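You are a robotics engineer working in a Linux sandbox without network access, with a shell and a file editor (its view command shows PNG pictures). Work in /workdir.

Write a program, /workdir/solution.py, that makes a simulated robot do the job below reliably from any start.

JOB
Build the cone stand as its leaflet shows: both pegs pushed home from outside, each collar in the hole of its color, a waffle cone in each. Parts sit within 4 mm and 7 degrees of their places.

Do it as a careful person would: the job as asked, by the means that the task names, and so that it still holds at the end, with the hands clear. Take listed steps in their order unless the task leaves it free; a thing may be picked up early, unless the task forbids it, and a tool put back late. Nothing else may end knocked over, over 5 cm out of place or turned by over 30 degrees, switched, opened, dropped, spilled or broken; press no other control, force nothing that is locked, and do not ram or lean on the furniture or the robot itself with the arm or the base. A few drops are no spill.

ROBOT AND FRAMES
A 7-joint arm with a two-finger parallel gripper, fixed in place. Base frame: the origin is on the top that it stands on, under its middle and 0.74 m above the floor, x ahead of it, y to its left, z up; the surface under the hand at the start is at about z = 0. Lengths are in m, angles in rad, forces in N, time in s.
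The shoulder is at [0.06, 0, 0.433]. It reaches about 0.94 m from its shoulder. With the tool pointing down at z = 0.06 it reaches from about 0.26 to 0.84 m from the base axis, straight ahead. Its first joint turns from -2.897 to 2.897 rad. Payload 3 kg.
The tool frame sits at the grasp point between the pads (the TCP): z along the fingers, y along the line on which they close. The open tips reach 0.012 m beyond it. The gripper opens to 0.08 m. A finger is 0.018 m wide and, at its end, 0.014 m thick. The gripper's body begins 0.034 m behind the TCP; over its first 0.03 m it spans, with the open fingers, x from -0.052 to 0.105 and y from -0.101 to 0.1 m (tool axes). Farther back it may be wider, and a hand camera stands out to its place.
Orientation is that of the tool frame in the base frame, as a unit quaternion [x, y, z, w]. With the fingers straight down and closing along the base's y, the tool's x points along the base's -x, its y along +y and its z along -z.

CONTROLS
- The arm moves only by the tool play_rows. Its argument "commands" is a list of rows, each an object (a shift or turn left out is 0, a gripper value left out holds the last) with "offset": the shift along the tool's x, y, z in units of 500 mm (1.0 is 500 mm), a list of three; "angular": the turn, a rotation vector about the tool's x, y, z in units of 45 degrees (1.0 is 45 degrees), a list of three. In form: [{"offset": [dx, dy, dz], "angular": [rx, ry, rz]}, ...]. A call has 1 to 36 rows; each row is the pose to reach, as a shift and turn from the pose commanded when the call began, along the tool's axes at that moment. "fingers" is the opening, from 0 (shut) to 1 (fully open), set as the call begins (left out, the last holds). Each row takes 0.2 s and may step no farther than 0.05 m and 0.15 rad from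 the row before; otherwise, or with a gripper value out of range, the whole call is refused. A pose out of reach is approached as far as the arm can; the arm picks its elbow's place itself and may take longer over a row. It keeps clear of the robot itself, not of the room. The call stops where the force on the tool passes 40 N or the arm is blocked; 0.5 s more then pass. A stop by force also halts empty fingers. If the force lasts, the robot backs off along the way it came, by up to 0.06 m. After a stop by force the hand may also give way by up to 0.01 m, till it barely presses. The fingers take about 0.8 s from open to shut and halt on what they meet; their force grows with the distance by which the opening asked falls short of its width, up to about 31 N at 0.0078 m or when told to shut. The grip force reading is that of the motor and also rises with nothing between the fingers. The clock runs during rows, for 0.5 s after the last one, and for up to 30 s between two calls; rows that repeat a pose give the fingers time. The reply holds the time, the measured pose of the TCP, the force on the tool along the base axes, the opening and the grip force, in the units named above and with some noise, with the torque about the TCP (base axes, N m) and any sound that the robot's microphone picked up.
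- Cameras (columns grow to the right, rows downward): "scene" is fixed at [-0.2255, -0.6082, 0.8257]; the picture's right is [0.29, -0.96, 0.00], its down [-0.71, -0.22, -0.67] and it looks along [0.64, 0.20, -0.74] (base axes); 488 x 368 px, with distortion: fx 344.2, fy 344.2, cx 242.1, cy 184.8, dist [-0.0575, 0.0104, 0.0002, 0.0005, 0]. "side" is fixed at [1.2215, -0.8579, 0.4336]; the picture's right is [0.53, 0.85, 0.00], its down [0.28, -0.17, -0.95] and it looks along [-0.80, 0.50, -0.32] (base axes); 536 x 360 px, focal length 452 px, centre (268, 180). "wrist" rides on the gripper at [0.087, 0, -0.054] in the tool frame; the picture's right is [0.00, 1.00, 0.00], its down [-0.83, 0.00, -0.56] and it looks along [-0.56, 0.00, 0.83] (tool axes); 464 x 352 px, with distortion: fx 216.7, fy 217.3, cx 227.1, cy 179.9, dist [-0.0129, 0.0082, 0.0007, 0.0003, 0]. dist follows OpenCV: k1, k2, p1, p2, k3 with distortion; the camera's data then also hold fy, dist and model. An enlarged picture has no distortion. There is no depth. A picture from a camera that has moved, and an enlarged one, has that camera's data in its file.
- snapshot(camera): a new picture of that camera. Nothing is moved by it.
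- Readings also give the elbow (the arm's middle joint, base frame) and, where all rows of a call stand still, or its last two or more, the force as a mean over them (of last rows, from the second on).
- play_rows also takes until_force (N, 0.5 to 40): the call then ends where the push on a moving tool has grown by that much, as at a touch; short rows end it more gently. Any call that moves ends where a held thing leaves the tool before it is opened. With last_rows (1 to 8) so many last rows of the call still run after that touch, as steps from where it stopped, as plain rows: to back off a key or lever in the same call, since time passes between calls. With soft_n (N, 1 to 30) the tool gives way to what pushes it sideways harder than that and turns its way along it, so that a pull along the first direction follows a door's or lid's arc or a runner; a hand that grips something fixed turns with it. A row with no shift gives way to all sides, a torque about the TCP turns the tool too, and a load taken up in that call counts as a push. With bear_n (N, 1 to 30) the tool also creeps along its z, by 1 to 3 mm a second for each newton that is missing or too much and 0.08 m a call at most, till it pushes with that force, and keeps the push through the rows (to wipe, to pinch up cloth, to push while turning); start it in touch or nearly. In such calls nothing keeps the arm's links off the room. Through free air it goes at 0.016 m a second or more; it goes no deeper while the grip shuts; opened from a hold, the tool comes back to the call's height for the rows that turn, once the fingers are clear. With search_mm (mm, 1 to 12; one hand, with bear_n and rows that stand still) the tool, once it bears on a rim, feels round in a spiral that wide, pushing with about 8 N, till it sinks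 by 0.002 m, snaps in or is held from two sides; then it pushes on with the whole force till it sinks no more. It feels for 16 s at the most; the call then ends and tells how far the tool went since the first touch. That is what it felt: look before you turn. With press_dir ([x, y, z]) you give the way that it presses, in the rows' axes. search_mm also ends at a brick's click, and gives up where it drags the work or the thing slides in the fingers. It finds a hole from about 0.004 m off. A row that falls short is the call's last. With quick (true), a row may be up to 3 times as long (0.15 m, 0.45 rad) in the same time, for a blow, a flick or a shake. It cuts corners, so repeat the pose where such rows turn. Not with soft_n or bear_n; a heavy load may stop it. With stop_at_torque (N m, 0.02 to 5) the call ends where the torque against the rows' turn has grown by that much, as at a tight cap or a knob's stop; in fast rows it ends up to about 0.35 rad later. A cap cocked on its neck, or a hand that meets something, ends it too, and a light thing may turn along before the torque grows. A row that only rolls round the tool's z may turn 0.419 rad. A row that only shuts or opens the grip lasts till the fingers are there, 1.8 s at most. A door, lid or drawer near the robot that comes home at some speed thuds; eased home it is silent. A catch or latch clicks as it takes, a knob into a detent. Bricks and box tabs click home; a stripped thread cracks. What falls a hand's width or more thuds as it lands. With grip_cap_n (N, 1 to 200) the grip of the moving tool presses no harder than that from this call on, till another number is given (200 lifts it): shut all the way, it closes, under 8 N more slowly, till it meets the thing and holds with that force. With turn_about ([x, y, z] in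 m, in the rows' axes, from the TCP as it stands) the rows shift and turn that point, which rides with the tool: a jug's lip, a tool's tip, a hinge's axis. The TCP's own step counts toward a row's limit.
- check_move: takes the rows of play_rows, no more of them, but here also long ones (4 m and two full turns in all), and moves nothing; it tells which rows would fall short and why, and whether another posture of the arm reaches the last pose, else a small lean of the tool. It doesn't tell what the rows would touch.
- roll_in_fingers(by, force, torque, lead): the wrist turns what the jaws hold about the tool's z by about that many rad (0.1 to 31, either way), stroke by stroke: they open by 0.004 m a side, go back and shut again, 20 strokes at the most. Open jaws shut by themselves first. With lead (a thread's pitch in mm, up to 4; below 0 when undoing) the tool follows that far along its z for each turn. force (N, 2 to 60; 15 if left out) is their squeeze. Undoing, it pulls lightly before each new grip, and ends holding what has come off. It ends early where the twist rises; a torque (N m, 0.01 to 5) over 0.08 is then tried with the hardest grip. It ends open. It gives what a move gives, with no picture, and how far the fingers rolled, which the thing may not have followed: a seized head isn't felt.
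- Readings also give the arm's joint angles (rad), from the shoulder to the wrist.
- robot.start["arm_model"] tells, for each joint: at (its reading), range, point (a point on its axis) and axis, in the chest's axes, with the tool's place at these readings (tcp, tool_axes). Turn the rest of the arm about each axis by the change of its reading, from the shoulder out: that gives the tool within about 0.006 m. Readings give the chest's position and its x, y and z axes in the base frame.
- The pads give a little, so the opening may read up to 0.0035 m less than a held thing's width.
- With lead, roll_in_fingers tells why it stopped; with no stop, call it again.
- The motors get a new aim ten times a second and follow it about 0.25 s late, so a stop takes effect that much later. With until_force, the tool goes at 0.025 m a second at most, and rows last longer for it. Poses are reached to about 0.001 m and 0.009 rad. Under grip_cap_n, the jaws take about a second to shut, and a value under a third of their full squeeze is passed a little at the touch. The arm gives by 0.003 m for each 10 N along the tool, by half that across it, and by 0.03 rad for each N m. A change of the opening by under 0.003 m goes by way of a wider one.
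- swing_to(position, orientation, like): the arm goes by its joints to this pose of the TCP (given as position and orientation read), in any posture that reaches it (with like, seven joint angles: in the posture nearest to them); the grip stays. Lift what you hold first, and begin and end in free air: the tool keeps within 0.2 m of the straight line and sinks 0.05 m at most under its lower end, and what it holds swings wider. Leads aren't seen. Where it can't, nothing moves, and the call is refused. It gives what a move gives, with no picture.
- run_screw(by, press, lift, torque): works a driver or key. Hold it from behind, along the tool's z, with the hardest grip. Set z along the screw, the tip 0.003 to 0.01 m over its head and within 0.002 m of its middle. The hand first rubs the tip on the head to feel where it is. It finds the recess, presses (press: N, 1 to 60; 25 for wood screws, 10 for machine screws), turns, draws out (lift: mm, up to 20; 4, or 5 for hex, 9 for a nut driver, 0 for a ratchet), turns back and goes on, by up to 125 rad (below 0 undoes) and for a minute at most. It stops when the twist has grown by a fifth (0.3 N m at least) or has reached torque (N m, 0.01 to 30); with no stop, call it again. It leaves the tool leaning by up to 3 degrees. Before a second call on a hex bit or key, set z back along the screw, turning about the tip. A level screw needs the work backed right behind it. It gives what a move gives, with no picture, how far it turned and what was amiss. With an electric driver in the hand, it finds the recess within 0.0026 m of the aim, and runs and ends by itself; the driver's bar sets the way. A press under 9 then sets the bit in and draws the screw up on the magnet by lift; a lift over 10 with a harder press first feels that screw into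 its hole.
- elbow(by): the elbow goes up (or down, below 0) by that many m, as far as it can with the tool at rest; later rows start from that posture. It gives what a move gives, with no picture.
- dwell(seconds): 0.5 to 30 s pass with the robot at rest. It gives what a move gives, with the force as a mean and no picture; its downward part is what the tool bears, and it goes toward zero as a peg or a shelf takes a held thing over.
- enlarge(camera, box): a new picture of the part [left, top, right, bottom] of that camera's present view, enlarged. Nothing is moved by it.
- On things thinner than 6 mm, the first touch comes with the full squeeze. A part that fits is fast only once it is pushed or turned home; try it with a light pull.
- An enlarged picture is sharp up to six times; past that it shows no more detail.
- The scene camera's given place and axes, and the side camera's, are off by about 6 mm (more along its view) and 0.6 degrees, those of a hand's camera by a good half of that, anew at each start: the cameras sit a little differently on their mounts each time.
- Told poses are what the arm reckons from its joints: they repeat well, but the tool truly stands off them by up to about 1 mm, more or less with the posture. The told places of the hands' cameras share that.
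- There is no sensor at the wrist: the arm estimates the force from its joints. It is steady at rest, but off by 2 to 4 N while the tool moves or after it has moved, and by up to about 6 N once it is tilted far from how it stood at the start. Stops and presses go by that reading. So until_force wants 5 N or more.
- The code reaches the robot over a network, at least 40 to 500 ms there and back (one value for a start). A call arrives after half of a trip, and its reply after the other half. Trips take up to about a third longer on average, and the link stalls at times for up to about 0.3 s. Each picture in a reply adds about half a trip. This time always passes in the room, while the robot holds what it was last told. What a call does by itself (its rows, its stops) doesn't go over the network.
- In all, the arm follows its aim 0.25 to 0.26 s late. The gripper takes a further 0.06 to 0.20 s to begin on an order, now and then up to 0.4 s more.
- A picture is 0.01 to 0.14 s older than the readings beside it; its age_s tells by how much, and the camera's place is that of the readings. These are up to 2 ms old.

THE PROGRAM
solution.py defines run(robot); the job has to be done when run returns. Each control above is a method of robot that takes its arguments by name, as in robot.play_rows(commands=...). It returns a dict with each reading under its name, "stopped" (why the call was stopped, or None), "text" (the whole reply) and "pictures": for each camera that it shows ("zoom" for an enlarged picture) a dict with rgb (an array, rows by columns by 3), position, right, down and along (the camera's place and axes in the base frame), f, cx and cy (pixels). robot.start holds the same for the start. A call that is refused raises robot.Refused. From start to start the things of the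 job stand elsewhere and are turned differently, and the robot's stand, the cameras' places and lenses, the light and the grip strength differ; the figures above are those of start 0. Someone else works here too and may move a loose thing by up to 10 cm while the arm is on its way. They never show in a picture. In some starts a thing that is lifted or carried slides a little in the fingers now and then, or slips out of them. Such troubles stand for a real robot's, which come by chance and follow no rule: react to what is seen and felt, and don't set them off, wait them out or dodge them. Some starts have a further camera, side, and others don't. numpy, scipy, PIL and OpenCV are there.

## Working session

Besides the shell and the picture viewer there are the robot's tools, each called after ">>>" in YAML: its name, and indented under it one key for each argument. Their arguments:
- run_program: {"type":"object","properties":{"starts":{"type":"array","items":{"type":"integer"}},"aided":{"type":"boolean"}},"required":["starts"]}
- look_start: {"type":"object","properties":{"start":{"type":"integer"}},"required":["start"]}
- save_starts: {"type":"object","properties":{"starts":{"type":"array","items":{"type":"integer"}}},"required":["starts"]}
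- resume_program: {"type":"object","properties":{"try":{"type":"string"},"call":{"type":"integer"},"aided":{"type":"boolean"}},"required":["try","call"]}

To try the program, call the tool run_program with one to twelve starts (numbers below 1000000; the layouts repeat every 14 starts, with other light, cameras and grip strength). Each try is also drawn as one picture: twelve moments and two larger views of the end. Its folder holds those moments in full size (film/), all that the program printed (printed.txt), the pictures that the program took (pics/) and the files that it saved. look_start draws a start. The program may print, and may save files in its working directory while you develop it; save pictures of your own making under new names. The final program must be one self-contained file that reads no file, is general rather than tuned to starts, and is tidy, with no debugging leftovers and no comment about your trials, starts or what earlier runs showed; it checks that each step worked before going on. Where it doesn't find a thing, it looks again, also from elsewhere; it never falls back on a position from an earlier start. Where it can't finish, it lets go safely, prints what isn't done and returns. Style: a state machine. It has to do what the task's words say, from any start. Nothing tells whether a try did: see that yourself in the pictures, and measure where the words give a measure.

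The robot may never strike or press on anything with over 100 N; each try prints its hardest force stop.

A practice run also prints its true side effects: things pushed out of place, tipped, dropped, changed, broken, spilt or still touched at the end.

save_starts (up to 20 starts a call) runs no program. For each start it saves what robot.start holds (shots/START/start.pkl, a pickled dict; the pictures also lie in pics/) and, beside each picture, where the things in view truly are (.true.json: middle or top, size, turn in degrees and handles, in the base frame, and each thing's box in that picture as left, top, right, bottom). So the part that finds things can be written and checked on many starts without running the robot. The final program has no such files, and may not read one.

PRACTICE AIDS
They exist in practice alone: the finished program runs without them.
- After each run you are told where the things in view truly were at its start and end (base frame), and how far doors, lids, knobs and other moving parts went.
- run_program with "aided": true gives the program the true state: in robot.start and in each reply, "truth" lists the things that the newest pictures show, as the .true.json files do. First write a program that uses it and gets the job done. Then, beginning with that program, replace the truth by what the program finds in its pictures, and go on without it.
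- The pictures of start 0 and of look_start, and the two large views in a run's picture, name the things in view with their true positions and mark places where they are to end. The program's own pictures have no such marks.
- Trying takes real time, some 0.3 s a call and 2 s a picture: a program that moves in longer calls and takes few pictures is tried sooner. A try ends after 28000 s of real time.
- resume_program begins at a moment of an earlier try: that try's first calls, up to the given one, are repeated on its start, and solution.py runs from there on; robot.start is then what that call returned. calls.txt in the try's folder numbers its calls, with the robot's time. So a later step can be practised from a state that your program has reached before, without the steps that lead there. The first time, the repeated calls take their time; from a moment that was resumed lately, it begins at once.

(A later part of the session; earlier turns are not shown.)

View /workdir/runs/014_start0/film.png

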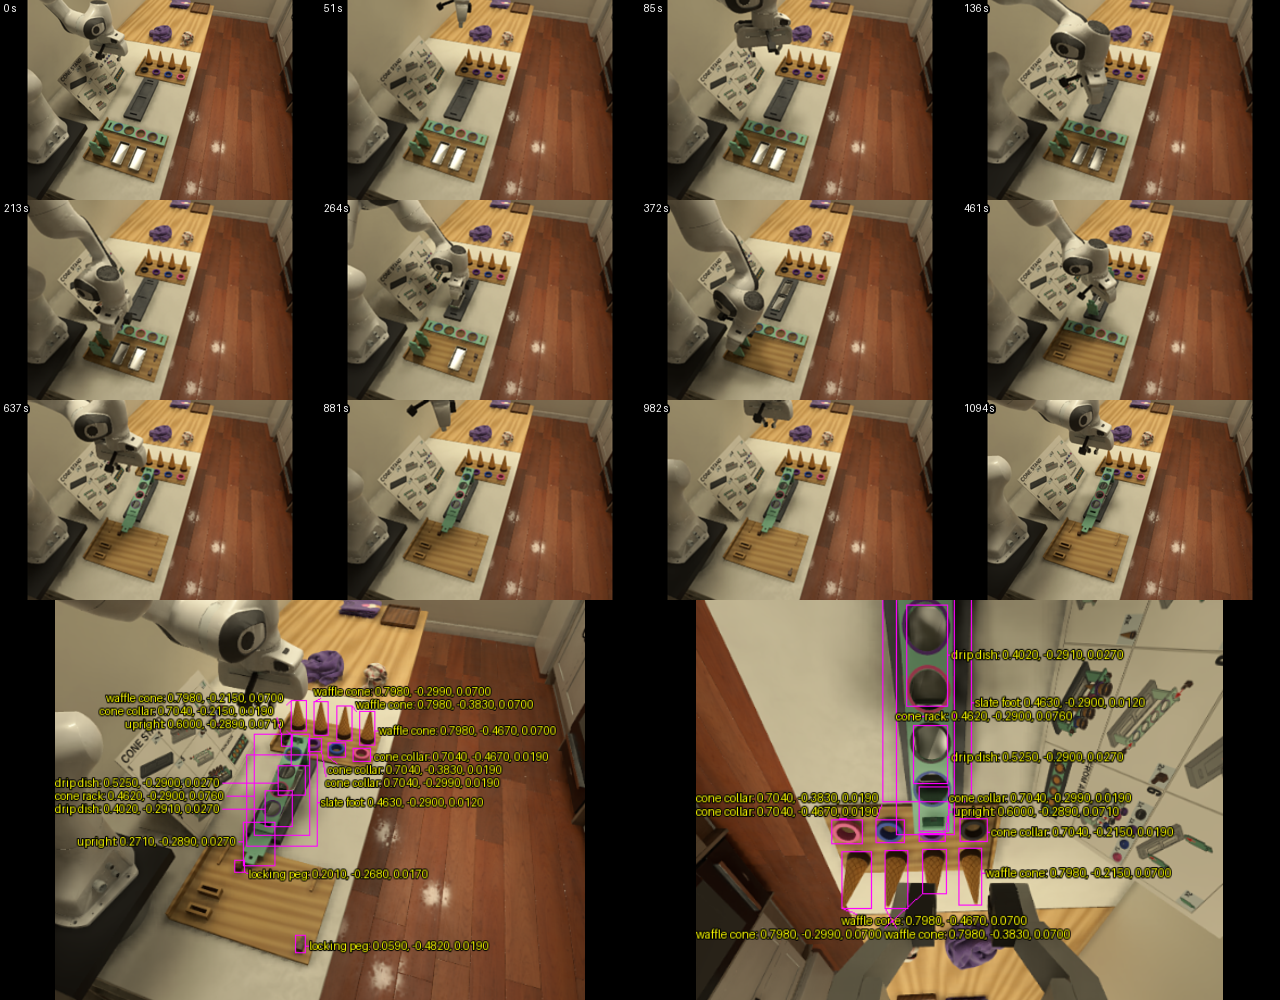

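```bash
cd /workdir && wc -l runs/014_start0/dev.txt && sed -n 150,420p runs/014_start0/dev.txt | cut -c1-200
```

```text
687 runs/014_start0/dev.txt
     in hand True sup 0.82 col 0.88 seen 0.46 d [ 0.2 -0.  -0.1] [-0.1  0.  -0.2] ERR [ 0.7 -2.6 -0.4] yaw -0.8 tilt 0.2/2
     foot True sup 0.86 col 0.82 seen 0.18 d [ 0.  -0.1 -0.1] 0.1 ERR [ 1.7 -0.5 -0.1] yaw 0.1 tilt 0.1/0
   #75 t270 2 {'until_force': 7} [ 460.8 -288.3   54.6] F [-0.4 -1.6 -2.7] w2.4  
== insert #75 cpu34 left dish
   #76 t272 6 {'until_force': 8} [ 460.7 -288.6   45.9] F [-0.9 -2.3  0.5] w2.4 STOP stopped in row 5: the force on the tool changed by as much as was asked; the commanded pose now lies on the row's l
   #77 t277 2 {'bear_n': 10, 'search_mm': 4, 'press_dir': [-0.024086674292033435, -0.00375848498028733, 0.9997028087281083]} [ 461.7 -291.8   38.8] F [-0.8 -1.  -1.1] w2.4 STOP stopped in row 2: it sa
== release #77 cpu34 left dish
   #78 t279 5 {'fingers': np.float64(0.21)} [ 461.8 -291.8   38.8] F [-0.4 -1.2 -1.8] w16.4  
   #79 t282 12  [ 461.5 -291.2   98. ] F [ 0.8 -1.3 -1. ] w16.4  
== check #79 cpu34 left dish
   pic 21 #80 f348
     dish True sup 0.84 col 0.77 seen 0.62 d [1.1 0.1 1.3] 1.3 ERR [0.8 0.6 1.1] yaw 0.9 tilt 1.1/0
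== choose #80 cpu35 left dish
== plan #80 cpu35 right dish
   plan dish  w3 [  43.7 -406.4   33.1] tilt 0 cam 90 [ 586.1 -288.9   39.4] tilt 0 cam -90
== inspect #80 cpu35 right dish
   #81 t285 7  [ 461.  -291.4  181.7] F [-0.3 -2.3 -1.1] w16.4  
   #82 t290 24 {'fingers': np.float64(0.21)} [ 253.  -350.   180.6] F [-2.3 -0.4 -0.5] w16.4  
   #83 t296 24 {'fingers': np.float64(0.21)} [  43.1 -408.1  180.6] F [-1.4 -2.3 -0.6] w16.4  
   #84 t298 3  [  43.  -407.9  177.3] F [-0.6 -1.6 -0.6] w16.4  
   pic 22 #85 f233
     ptray None sup 0.72 col 0.63 seen 0.19 d [0. 0. 0.] 0.0 
     dish True sup 0.74 col 0.48 seen 0.74 d [ 0.5 -0.1 -0.1] 0.2 ERR [ 1.  -0.6 -0.3] yaw 0.1 tilt 0.0/0
     upright None sup 0.00 col 0.00 seen 0.00 d [0. 0. 0.] 0.0 ERR [ 0.5  0.1 -0.5] yaw 0.2 tilt 0.0/0
     upright None sup 0.00 col 0.00 seen 0.00 d [0. 0. 0.] 0.0 ERR [ 0.7 -0.1 -0.4] yaw -0.4 tilt 0.0/0
     rack True sup 0.91 col 0.53 seen 0.43 d [ 0.4 -0.   0. ] 0.0 ERR [ 1.2 -0.2 -0.1] yaw -0.2 tilt 0.3/0
     peg True sup 0.63 col 0.57 seen 0.70 d [ 0.2  0.1 -0. ] 0.1 ERR [ 0.2 -1.  -0.2] yaw -0.1 tilt 0.0/0
     peg True sup 0.61 col 0.56 seen 0.75 d [ 0.7  0.1 -0. ] 0.1 ERR [ 0.8 -0.9 -0.2] yaw -0.4 tilt 0.0/0
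== pick #85 cpu36 right dish
   #86 t304 23 {'until_force': 10} [  43.6 -407.8   92.5] F [ 0.1 -2.3 -0.5] w16.4  
   pic 23 #87 f401
     dish True sup 0.74 col 0.48 seen 0.74 d [-0.2 -0.5  0.6] 0.5 ERR [ 0.8 -1.1  0.3] yaw 0.6 tilt 0.1/0
   #88 t309 16 {'until_force': 10} [  42.6 -408.6   32.6] F [-0.7 -1.3 -0.7] w16.4  
   #89 t311 6 {'fingers': 0.0, 'grip_cap_n': 200} [  42.7 -408.7   32.6] F [-0.5 -1.8 -1.7] w2.4  
   #90 t313 8  [  43.6 -409.1   54.8] F [-1.2 -1.9 -1.3] w2.4  
== carry #90 cpu36 right dish
   #91 t315 4  [  43.2 -408.8   83.8] F [-1.1 -0.8 -1.1] w2.4  
   #92 t321 27  [ 323.  -347.9   83. ] F [ 1.5 -0.4 -1.8] w2.4  
   #93 t327 26  [ 584.8 -290.7   83.2] F [ 0.7 -2.  -2.6] w2.4  
== align #93 cpu36 right dish
   pic 24 #94 f273
     in hand True sup 0.79 col 0.88 seen 0.43 d [-1.6 -0.   1.3] [-0.4 -1.4 -0.5] ERR [ 0.2  2.6 -0.8] yaw 0.5 tilt 1.4/1
     foot True sup 0.84 col 0.92 seen 0.25 d [-0.7  0.8  0.2] 0.0 ERR [1.  0.4 0.1] yaw 0.0 tilt 0.1/0
   #95 t330 8 {'until_force': 7} [ 584.6 -291.1   55.9] F [-0.7 -1.3 -2.1] w2.4  
   pic 25 #96 f277
     in hand True sup 0.80 col 0.84 seen 0.44 d [-0.6  0.1  0.6] [-0.3  0.1 -0.4] ERR [ 0.1  2.5 -1.1] yaw 0.3 tilt 0.2/1
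     foot True sup 0.73 col 0.88 seen 0.18 d [ 0.3  0.3 -0.1] 0.1 ERR [ 1.3  0.6 -0.1] yaw 0.1 tilt 0.1/0
   #97 t332 2 {'until_force': 7} [ 584.6 -291.1   55.8] F [-1.  -1.4 -2.2] w2.4  
== insert #97 cpu37 right dish
   #98 t334 6 {'until_force': 8} [ 585.2 -291.1   46. ] F [-0.8 -0.2 -0.7] w2.4 STOP stopped in row 5: the force on the tool changed by as much as was asked; the commanded pose now lies on the row's l
   #99 t341 2 {'bear_n': 10, 'search_mm': 4, 'press_dir': [-0.025307676229937588, 0.006983128630238748, 0.9996553192501106]} [ 583.5 -287.2   38.8] F [-2.2 -0.8  0.5] w2.4 STOP stopped in row 2: it sa
== release #99 cpu37 right dish
   #100 t343 5 {'fingers': np.float64(0.21)} [ 583.5 -287.2   38.8] F [-2.1 -1.4 -0.2] w17.4  
   #101 t346 12  [ 583.6 -287.3   98.7] F [-0.2 -2.3 -2.6] w17.4  
== check #101 cpu37 right dish
   pic 26 #102 f336
     dish True sup 0.75 col 0.88 seen 0.65 d [ 1.  -0.7  1.1] 1.3 ERR [3.4 0.  1.1] yaw 0.2 tilt 0.7/0
== choose #102 cpu37 right dish
== plan #102 cpu37 left upright
   plan upright  w8 [ 113.4 -231.5  128.7] tilt 25 cam 90 [ 328.9 -289.   123.8] tilt 25 cam 90
== inspect #102 cpu38 left upright
   #103 t350 8  [ 583.2 -287.3  189.5] F [-0.6 -0.8 -0.4] w17.4  
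   #104 t357 29 {'fingers': np.float64(0.27499999999999997)} [ 341.4 -259.8  188.5] F [-0.8  0.7 -1.2] w22.4  
   #105 t363 28 {'fingers': np.float64(0.27499999999999997)} [ 112.8 -233.   190.5] F [ 0.7 -1.3 -1.2] w22.4  
   #106 t364 3  [ 113.1 -232.8  188.1] F [ 0.3 -1.  -1.4] w22.4  
   pic 27 #107 f246
     ptray True sup 0.64 col 0.69 seen 0.30 d [-0.8  0.9 -0.1] 0.2 
     upright True sup 0.69 col 0.87 seen 0.53 d [-0.6 -1.   0. ] 0.2 ERR [-0.1 -0.9 -0.5] yaw -0.1 tilt 0.0/0
     upright True sup 0.75 col 0.65 seen 0.24 d [-0.2 -0.8  0. ] 0.3 ERR [ 0.4 -0.8 -0.3] yaw -0.2 tilt 0.0/0
     rack True sup 0.83 col 0.71 seen 0.38 d [-0.6 -0.6  0. ] 0.2 ERR [ 0.6 -0.8 -0.1] yaw 0.0 tilt 0.3/0
== pick #107 cpu39 left upright
   #108 t367 2 {'until_force': 10} [ 113.  -232.8  188.1] F [ 0.4 -1.2 -1.5] w22.4  
   pic 28 #109 f553
     upright True sup 0.87 col 0.73 seen 0.24 d [ 0.3 -0.4  0. ] 0.3 ERR [ 0.7 -1.2 -0.3] yaw 0.1 tilt 0.0/0
   #110 t372 16 {'until_force': 10} [ 111.6 -234.7  129. ] F [-0.3  1.5 -2.2] w22.4  
   #111 t374 6 {'fingers': 0.0, 'grip_cap_n': 200} [ 111.6 -234.6  129.1] F [-0.2  1.6 -2.2] w7.6  
   #112 t376 8  [ 113.4 -234.   150.5] F [ 0.2 -0.3 -1.6] w7.6  
== carry #112 cpu39 left upright
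   #113 t378 4  [ 113.  -234.5  174.7] F [ 0.5  0.7 -2.5] w7.6  
   #114 t384 25  [ 328.6 -290.2  175.5] F [ 0.  -0.7 -1.2] w7.6  
== align #114 cpu39 left upright
   pic 29 #115 f368
     in hand True sup 0.88 col 0.87 seen 0.24 d [ 1.6  0.4 -0. ] [0.  0.1 0. ] ERR [1.2 0.1 1.5] yaw 0.1 tilt 0.2/0
     foot True sup 0.84 col 0.88 seen 0.22 d [-0.7 -0.6  0.2] 0.3 ERR [ 0.7 -0.   0.1] yaw 0.3 tilt 0.1/0
   #116 t387 3  [ 327.  -292.9  176.2] F [ 0.3 -0.9 -1.4] w7.6  
   #117 t390 9 {'until_force': 7} [ 326.7 -293.2  148. ] F [ 1. -2. -1.] w7.6  
   pic 30 #118 f367
     in hand True sup 0.86 col 0.89 seen 0.24 d [ 0.1 -0.  -0.1] [-0.  0.  0.] ERR [ 0.6 -0.7  0.9] yaw 0.2 tilt 0.3/1
     foot True sup 0.88 col 0.91 seen 0.18 d [-0.1 -0.1  0.2] 0.1 ERR [ 0.6 -0.1  0.3] yaw 0.2 tilt 0.1/0
   #119 t392 2 {'until_force': 7} [ 326.8 -293.2  148.1] F [ 0.8 -2.3 -1.2] w7.8  
== insert #119 cpu40 left upright
   #120 t394 8 {'until_force': 8} [ 327.2 -292.8  124. ] F [-0.2 -1.9  0.1] w7.6 STOP stopped in row 8: the force on the tool changed by as much as was asked; the commanded pose now lies on the row's 
== release #120 cpu40 left upright
   #121 t396 5 {'fingers': np.float64(0.27499999999999997)} [ 327.2 -292.8  124. ] F [ 0.1 -1.7 -0.9] w21.6  
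   #122 t399 12  [ 327.6 -292.5  184. ] F [-0.7 -1.1 -0.8] w21.6  
== check #122 cpu40 left upright
   pic 31 #123 f402
     upright True sup 0.84 col 0.93 seen 0.26 d [-0.1 -0.5  0.9] 0.4 ERR [ 0.5 -0.1  1.1] yaw 0.1 tilt 0.3/0
== choose #123 cpu40 left upright
== plan #123 cpu40 right upright
   plan upright  w8 [  57.7 -232.4  128.6] tilt 25 cam 90 [ 608.3 -288.8  124.5] tilt 25 cam 90
== inspect #123 cpu40 right upright
   #124 t402 3  [ 327.3 -292.2  188. ] F [-1.6 -1.2 -0.5] w21.6  
   #125 t406 19 {'fingers': np.float64(0.27499999999999997)} [ 186.5 -262.1  188.5] F [ 0.5 -0.2  0.3] w21.6  
   #126 t411 18 {'fingers': np.float64(0.27499999999999997)} [  57.1 -233.8  188.2] F [-0.5  0.3 -1.8] w21.6  
   pic 32 #127 f248
     ptray True sup 0.67 col 0.70 seen 0.33 d [ 0.5 -0.1  0. ] 0.2 
     upright True sup 0.77 col 0.56 seen 0.24 d [ 0.7 -0.4  0. ] 0.1 ERR [ 0.5 -1.3 -0.4] yaw 0.0 tilt 0.1/0
     rack True sup 0.92 col 0.65 seen 0.53 d [ 0.3 -0.3  0.2] 0.1 ERR [ 0.9 -1.1  0.1] yaw -0.0 tilt 0.3/0
== pick #127 cpu41 right upright
   #128 t413 2 {'until_force': 10} [  57.1 -233.7  188.2] F [-0.2 -0.1 -2.4] w21.6  
   pic 33 #129 f557
     upright True sup 0.87 col 0.72 seen 0.26 d [-0.1 -0.1  0.1] 0.1 ERR [ 0.4 -1.4 -0.4] yaw -0.0 tilt 0.1/0
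   #130 t417 16 {'until_force': 10} [  57.4 -233.2  129. ] F [ 1.  -0.8 -1.6] w21.6  
   #131 t420 6 {'fingers': 0.0, 'grip_cap_n': 200} [  57.4 -233.2  129. ] F [ 1.  -0.9 -1.7] w7.8  
   #132 t422 8  [  57.6 -234.6  150.4] F [-0.4 -0.8 -2.6] w7.8  
== carry #132 cpu41 right upright
   #133 t425 10  [  57.6 -235.2  274.8] F [ 0.2 -0.5 -2.5] w7.8  
   #134 t430 24  [ 342.3 -261.8  274.6] F [-1.3  1.  -1.6] w7.8  
   #135 t436 23  [ 606.4 -290.   275.7] F [-0.5 -1.3 -1.3] w7.8  
   #136 t438 8  [ 607.7 -290.6  177.4] F [-2.4 -1.2 -0.3] w7.6  
== align #136 cpu41 right upright
   pic 34 #137 f368
     in hand True sup 0.87 col 0.83 seen 0.25 d [ 0.3  0.4 -0.7] [ 0.1 -0.4  0. ] ERR [ 0.7 -0.2  1.4] yaw 0.2 tilt 0.6/0
     foot True sup 0.85 col 0.91 seen 0.24 d [0.1 0.2 0. ] 0.1 ERR [0.7 0.1 0.3] yaw 0.2 tilt 0.1/0
   #138 t440 3  [ 606.9 -289.7  175.4] F [-1.7 -0.2 -0.7] w7.6  
   #139 t442 8 {'until_force': 7} [ 607.5 -289.7  148.5] F [-0.2 -1.5 -1.1] w7.8  
   pic 35 #140 f371
     in hand True sup 0.87 col 0.86 seen 0.25 d [ 0. -0. -0.] [-0.  -0.1 -0. ] ERR [ 0.5 -0.2  1.6] yaw 0.2 tilt 0.2/0
     foot True sup 0.88 col 0.88 seen 0.18 d [-0.2 -0.   0.1] 0.1 ERR [0.5 0.1 0.4] yaw 0.2 tilt 0.1/0
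== insert #140 cpu42 right upright
   #141 t446 8 {'until_force': 8} [ 607.6 -289.9  124.1] F [-0.4 -0.8  1.6] w7.6 STOP stopped in row 8: the force on the tool changed by as much as was asked; the commanded pose now lies on the row's 
== release #141 cpu42 right upright
   #142 t448 5 {'fingers': np.float64(0.27499999999999997)} [ 607.6 -289.8  124.1] F [-0.3 -1.   0.8] w21.6  
   #143 t450 11  [ 607.9 -290.3  184.5] F [-1.6 -1.  -0.1] w21.6  
== check #143 cpu42 right upright
   pic 36 #144 f402
     upright True sup 0.81 col 0.95 seen 0.23 d [-0.1  0.1  1. ] 0.2 ERR [ 0.3 -0.3  1.4] yaw 0.2 tilt 0.3/0
== choose #144 cpu42 right upright
== plan #144 cpu42 rack
   plan rack  w19 [ 223.7 -342.7   24.4] tilt 0 cam 180 [ 468.2 -288.4  112.6] tilt -0 cam 90
== inspect #144 cpu43 rack
   #145 t457 20 {'fingers': np.float64(0.41250000000000003)} [ 507.8 -303.5  184.5] F [1.2 0.2 0.2] w32.8  
   #146 t462 20 {'fingers': np.float64(0.41250000000000003)} [ 322.7 -331.3  183.7] F [-0.8 -0.6 -0.6] w32.8  
   #147 t466 20 {'fingers': np.float64(0.41250000000000003)} [ 223.4 -343.2  184.1] F [ 0.6 -1.8 -0.8] w32.8  
   #148 t468 3  [ 222.4 -344.5  177.5] F [ 0.3 -0.8 -0.2] w32.8  
   pic 37 #149 f216
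     ptray True sup 0.64 col 0.73 seen 0.20 d [-0.8 -1.5 -0.3] 0.1 
     rack True sup 0.80 col 0.67 seen 0.78 d [-0.6  1.   0.3] 0.0 ERR [ 0.3 -0.1  0.4] yaw -0.1 tilt 0.3/0
     peg True sup 0.75 col 0.62 seen 0.50 d [-0.6 -0.3  0. ] 0.0 ERR [ 0.2 -1.1 -0.2] yaw -0.4 tilt 0.0/0
== pick #149 cpu44 rack
   #150 t474 25 {'until_force': 10} [ 222.8 -342.9   84.1] F [ 0.7 -1.2  0.2] w32.8  
   pic 38 #151 f216
     rack True sup 0.96 col 0.68 seen 0.69 d [ 0.1 -0.   0.2] 0.0 ERR [ 0.4 -0.1  0.7] yaw -0.1 tilt 0.2/0
   #152 t479 16 {'until_force': 10} [ 222.9 -343.    24.7] F [-0.2 -1.2  0. ] w32.8  
   #153 t481 6 {'fingers': 0.0, 'grip_cap_n': 200} [ 222.9 -343.    24.8] F [-0.2 -1.7  0.1] w17.0  
   #154 t484 8  [ 222.2 -342.6   47.2] F [-1.8 -1.8 -2.4] w17.0  
== carry #154 cpu44 rack
   #155 t487 10  [ 221.8 -342.7  170. ] F [ 0.4 -1.5 -1.3] w17.0  
   #156 t492 23  [ 349.  -316.2  171. ] F [-0.3 -1.6 -1.8] w17.0  
   #157 t497 22  [ 467.7 -289.6  171.3] F [ 0.4 -2.1 -1.8] w17.0  
   #158 t498 3  [ 467.1 -290.2  163.1] F [ 1.1 -1.4 -2. ] w17.0  
== align #158 cpu44 rack
   pic 39 #159 f216
     in hand True sup 0.92 col 0.83 seen 0.35 d [ 0.8  0.3 -0.2] [ 0.1 -0.1  0.1] ERR [1.5 0.6 1.4] yaw 0.1 tilt 0.5/1
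     upright True sup 0.66 col 0.94 seen 0.29 d [-0.8 -0.2 -0.7] 0.6 ERR [-0.4  0.1  0.4] yaw -0.5 tilt 0.2/0
     upright True sup 0.82 col 0.89 seen 0.24 d [ 0.9  0.1 -1.1] 0.7 ERR [ 1.3 -0.2  0.3] yaw 0.8 tilt 0.6/0
   #160 t501 5 {'until_force': 7} [ 467.  -290.3  148.8] F [-0.7 -2.2 -1.8] w17.0  
   pic 40 #161 f216
     in hand True sup 0.92 col 0.82 seen 0.35 d [ 0.  0. -0.] [-0.  0.  0.] ERR [1.4 0.3 1.3] yaw 0.1 tilt 0.1/0
     upright True sup 0.72 col 0.95 seen 0.19 d [-0.5 -0.4 -0.1] 0.5 ERR [-0.9 -0.3  0.3] yaw -0.3 tilt 0.5/0
     upright True sup 0.81 col 0.88 seen 0.18 d [ 0.3 -0.3 -0.2] 0.1 ERR [ 1.5 -0.5  0.1] yaw 0.7 tilt 0.5/0
   #162 t503 2 {'until_force': 7} [ 467.  -290.3  148.9] F [-0.4 -2.3 -1.6] w17.0  
== insert #162 cpu45 rack
   #163 t506 11 {'until_force': 8} [ 466.8 -291.4  112.8] F [-1.   0.1 -1. ] w17.0 STOP stopped in row 11: the force on the tool changed by as much as was asked; the commanded pose now lies on the row
== release #163 cpu45 rack
   #164 t508 5 {'fingers': np.float64(0.41250000000000003)} [ 466.8 -291.4  112.8] F [-0.7 -0.2 -1.2] w33.0  
   #165 t511 11  [ 466.4 -291.4  172.5] F [ 0.2 -1.3 -0.4] w33.0  
== check #165 cpu45 rack
   pic 41 #166 f216
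     rack True sup 0.94 col 0.69 seen 0.67 d [-0.2 -0.3  0.6] 0.2 ERR [0.9 0.4 1. ] yaw 0.2 tilt 0.1/0
== choose #166 cpu45 rack
== plan #166 cpu45 left peg
   plan peg  w16 [ 140.  -481.8   25.1] tilt -0 cam -0 [ 310.5 -290.   129.9] tilt -0 cam -180
== inspect #166 cpu45 left peg
   #167 t514 3  [ 466.  -291.2  178.7] F [ 1.3 -0.8 -1.1] w33.0  
   #168 t518 20 {'fingers': np.float64(0.375)} [ 303.6 -387.3  178.5] F [ 0.5 -1.4 -0.7] w30.0  
   #169 t523 20 {'fingers': np.float64(0.375)} [ 138.3 -482.8  177.4] F [ 0.2 -1.1 -2.1] w30.0  
   pic 42 #170 f216
     ptray True sup 0.72 col 0.94 seen 0.27 d [ 1.2  0.4 -0.1] 0.3 
     peg True sup 0.56 col 0.90 seen 0.64 d [-0.6  0.5  0. ] 0.0 ERR [-0.3 -0.4 -0.2] yaw -0.1 tilt 0.0/0
     peg True sup 0.58 col 0.91 seen 0.51 d [ 0.2  0.6 -0. ] 0.1 ERR [ 0.4 -0.5 -0.2] yaw -0.3 tilt 0.0/0
== pick #170 cpu46 left peg
   #171 t530 25 {'until_force': 10} [ 140.3 -482.6   84.8] F [ 0.4 -1.1  0. ] w30.0  
   pic 43 #172 f809
     peg True sup 0.79 col 0.81 seen 0.48 d [-0.5 -0.3 -0.1] 0.5 ERR [-0.1 -0.8 -0.3] yaw 0.2 tilt 0.0/0
   #173 t532 3  [ 138.9 -483.2   84.8] F [-1.  -1.7 -1.5] w30.0  
   #174 t536 17 {'until_force': 10} [ 138.1 -483.    24.5] F [ 0.7 -0.1 -2.1] w30.0  
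   #175 t538 6 {'fingers': 0.0, 'grip_cap_n': 200} [ 138.1 -483.    24.5] F [ 0.7 -0.2 -2.3] w15.2  
   #176 t541 8  [ 139.3 -482.4   46.7] F [ 0.9 -1.8  0.1] w15.2  
== carry #176 cpu46 left peg
   #177 t544 10  [ 139.1 -481.8  171.4] F [ 2.3 -1.3 -2.5] w15.2  
   #178 t550 27  [ 213.6 -384.1  171.3] F [-0.8 -1.9 -0.9] w15.2  
   #179 t556 26  [ 283.2 -291.7  172. ] F [-1.1 -0.4 -0.8] w15.2  
== align #179 cpu46 left peg
   pic 44 #180 f375
     in hand True sup 0.79 col 0.45 seen 0.15 d [-0.9  0.  -0.3] [ 0.1  1.  -0.1] ERR [2.9 0.2 0.1] yaw 0.1 tilt 1.2/1
     upright True sup 0.81 col 0.92 seen 0.17 d [ 2.1  0.3 -1.7] 0.5 ERR [ 1.2  0.  -1.4] yaw -0.5 tilt 0.8/0
   #181 t558 3  [ 284.1 -289.9  169.1] F [-0.9 -0.4 -1. ] w15.2  
   #182 t561 11 {'until_force': 7} [ 285.1 -291.7  129.2] F [ 0.1 -0.8 -1.1] w15.2  
   pic 45 #183 f376
     in hand True sup 0.81 col 0.42 seen 0.15 d [-0.3  0.   0.1] [-0.1 -0.1  0. ] ERR [ 3.3  0.2 -0.8] yaw 0.1 tilt 0.2/1
     upright True sup 0.86 col 0.87 seen 0.22 d [0.3 0.2 1.6] 1.1 ERR [1.5 0.3 0.2] yaw 0.1 tilt 0.3/0
   #184 t563 2 {'until_force': 7} [ 285.1 -290.7  128.9] F [ 0.1 -1.2 -0.9] w15.2  
== insert #184 cpu47 left peg
   #185 t565 8 {'until_force': 8} [ 313.4 -290.2  129.8] F [-0.1 -1.2 -0.3] w15.2  
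== release #185 cpu47 left peg
   #186 t567 5 {'fingers': np.float64(0.375)} [ 313.3 -290.2  129.8] F [-0.1 -1.4  0.2] w30.4  
   #187 t570 11  [ 313.8 -290.4  190.2] F [-0.6 -0.8  0. ] w30.4  
== check #187 cpu47 left peg
   pic 46 #188 f494
     peg True sup 0.85 col 0.51 seen 0.37 d [-3.9  0.7 -1.8] 0.7 ERR [ 2.7  0.1 -1.2] yaw -0.3 tilt 0.5/0
== choose #188 cpu47 left peg
== plan #188 cpu47 left peg
   plan peg  w16 [ 309.6 -288.5  130.7] tilt 1 cam 180 [ 313.4 -289.2  132.4] tilt -0 cam -180
== inspect #188 cpu47 left peg
   #189 t574 12 {'fingers': np.float64(0.375)} [ 309.  -290.2  190.8] F [-0.8 -0.9  0.6] w30.4  
   pic 47 #190 f216
     ptray True sup 0.70 col 0.83 seen 0.22 d [ 0.1 -0.2  0.1] 0.1 
     foot True sup 0.78 col 0.58 seen 0.22 d [ 0.3  0.  -0. ] 0.1 ERR [0.8 0.2 0.3] yaw 0.2 tilt 0.1/0
== pick #190 cpu48 left peg
   #191 t576 2 {'until_force': 10} [ 308.6 -290.1  189.8] F [-1.3 -0.8  0. ] w30.4  
   pic 48 #192 f816
     peg True sup 0.86 col 0.51 seen 0.37 d [-0.6  0.   0.5] 0.6 ERR [ 2.4 -0.1 -0.7] yaw -0.2 tilt 1.1/0
   #193 t580 16 {'until_force': 10} [ 308.6 -289.3  130.9] F [ 0.4  0.1 -0.5] w30.4  
   #194 t583 6 {'fingers': 0.0, 'grip_cap_n': 200} [ 308.6 -289.3  130.9] F [ 0.2  0.2 -0.3] w15.4  
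   #195 t585 7 {'until_force': 15} [ 287.1 -291.5  132.2] F [ 0.1 -1.4 -0.7] w15.4  
== align #195 cpu48 left peg
   pic 49 #196 f390
     in hand True sup 0.78 col 0.35 seen 0.16 d [-1.5 -0.  -0.2] [-0.   0.9  0. ] ERR [ 3.5 -0.5 -1.3] yaw -0.0 tilt 0.7/1
     upright True sup 0.84 col 0.92 seen 0.23 d [-0.4  0.3  0.1] 0.7 ERR [2.3 0.4 0.3] yaw 0.1 tilt 0.5/1
   #197 t587 2 {'until_force': 7} [ 284.  -290.7  132.2] F [ 0.2 -1.2 -0.3] w15.4  
== insert #197 cpu48 left peg
   #198 t589 8 {'until_force': 8} [ 310.1 -290.1  131. ] F [-5.3 -2.7 -0.3] w15.4  
== release #198 cpu48 left peg
   #199 t592 5 {'fingers': np.float64(0.375)} [ 309.  -290.   131.2] F [-0.8 -2.6 -0.4] w30.4  
   #200 t596 11  [ 311.4 -290.3  191.5] F [-1.6 -0.2 -1.7] w30.4  
== check #200 cpu48 left peg
   pic 50 #201 f499
     peg True sup 0.81 col 0.49 seen 0.39 d [-8.6  0.3 -1.7] 0.8 ERR [ 2.3 -0.2 -1.1] yaw -0.1 tilt 0.7/0
== choose #201 cpu49 left peg
== plan #201 cpu49 left peg
   plan peg  w16 [ 304.2 -288.7  130.9] tilt 1 cam 180 [ 312.7 -289.1  132.4] tilt -0 cam -180
== inspect #201 cpu49 left peg
   #202 t600 11 {'fingers': np.float64(0.375)} [ 303.1 -289.5  191.5] F [-0.7 -0.4 -0.8] w30.4  
   pic 51 #203 f216
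     ptray True sup 0.67 col 0.81 seen 0.23 d [-0.  -0.2  0.1] 0.0 
     foot True sup 0.78 col 0.60 seen 0.23 d [ 0.2 -0.7 -0. ] 0.2 ERR [ 1.  -0.5  0.3] yaw 0.0 tilt 0.1/0
== pick #203 cpu49 left peg
   #204 t602 2 {'until_force': 10} [ 304.1 -290.1  191.5] F [-0.5  0.2 -1.1] w30.4  
   pic 52 #205 f823
     peg True sup 0.84 col 0.47 seen 0.39 d [ 1.1  0.2 -1.5] 0.8 ERR [ 3.6 -0.  -2.6] yaw -0.5 tilt 1.4/0
   #206 t606 17 {'until_force': 10} [ 305.  -289.9  128.7] F [-1.2  0.  -1.3] w30.4  
   #207 t608 6 {'fingers': 0.0, 'grip_cap_n': 200} [ 305.  -290.   128.7] F [-0.8 -1.  -1.6] w15.4  
   #208 t610 6 {'until_force': 15} [ 287.3 -290.2  130.2] F [ 5.5 -0.7 -5.1] w15.4  
== align #208 cpu49 left peg
   pic 53 #209 f390
     in hand True sup 0.85 col 0.40 seen 0.15 d [-0.2 -0.  -2.3] [-0.1  0.6  0. ] ERR [ 3.6 -0.2 -1.3] yaw -0.1 tilt 0.6/1
     upright True sup 0.72 col 0.85 seen 0.20 d [-7.5  0.   1.9] 2.7 ERR [3.  0.3 0.1] yaw -1.4 tilt 2.9/6
   #210 t613 5  [ 286.2 -290.6  175.4] F [-0.8 -1.8 -1.8] w15.2  
   #211 t615 7  [ 276.1 -290.5  173.5] F [-0.2 -1.2 -1.2] w15.2  
```

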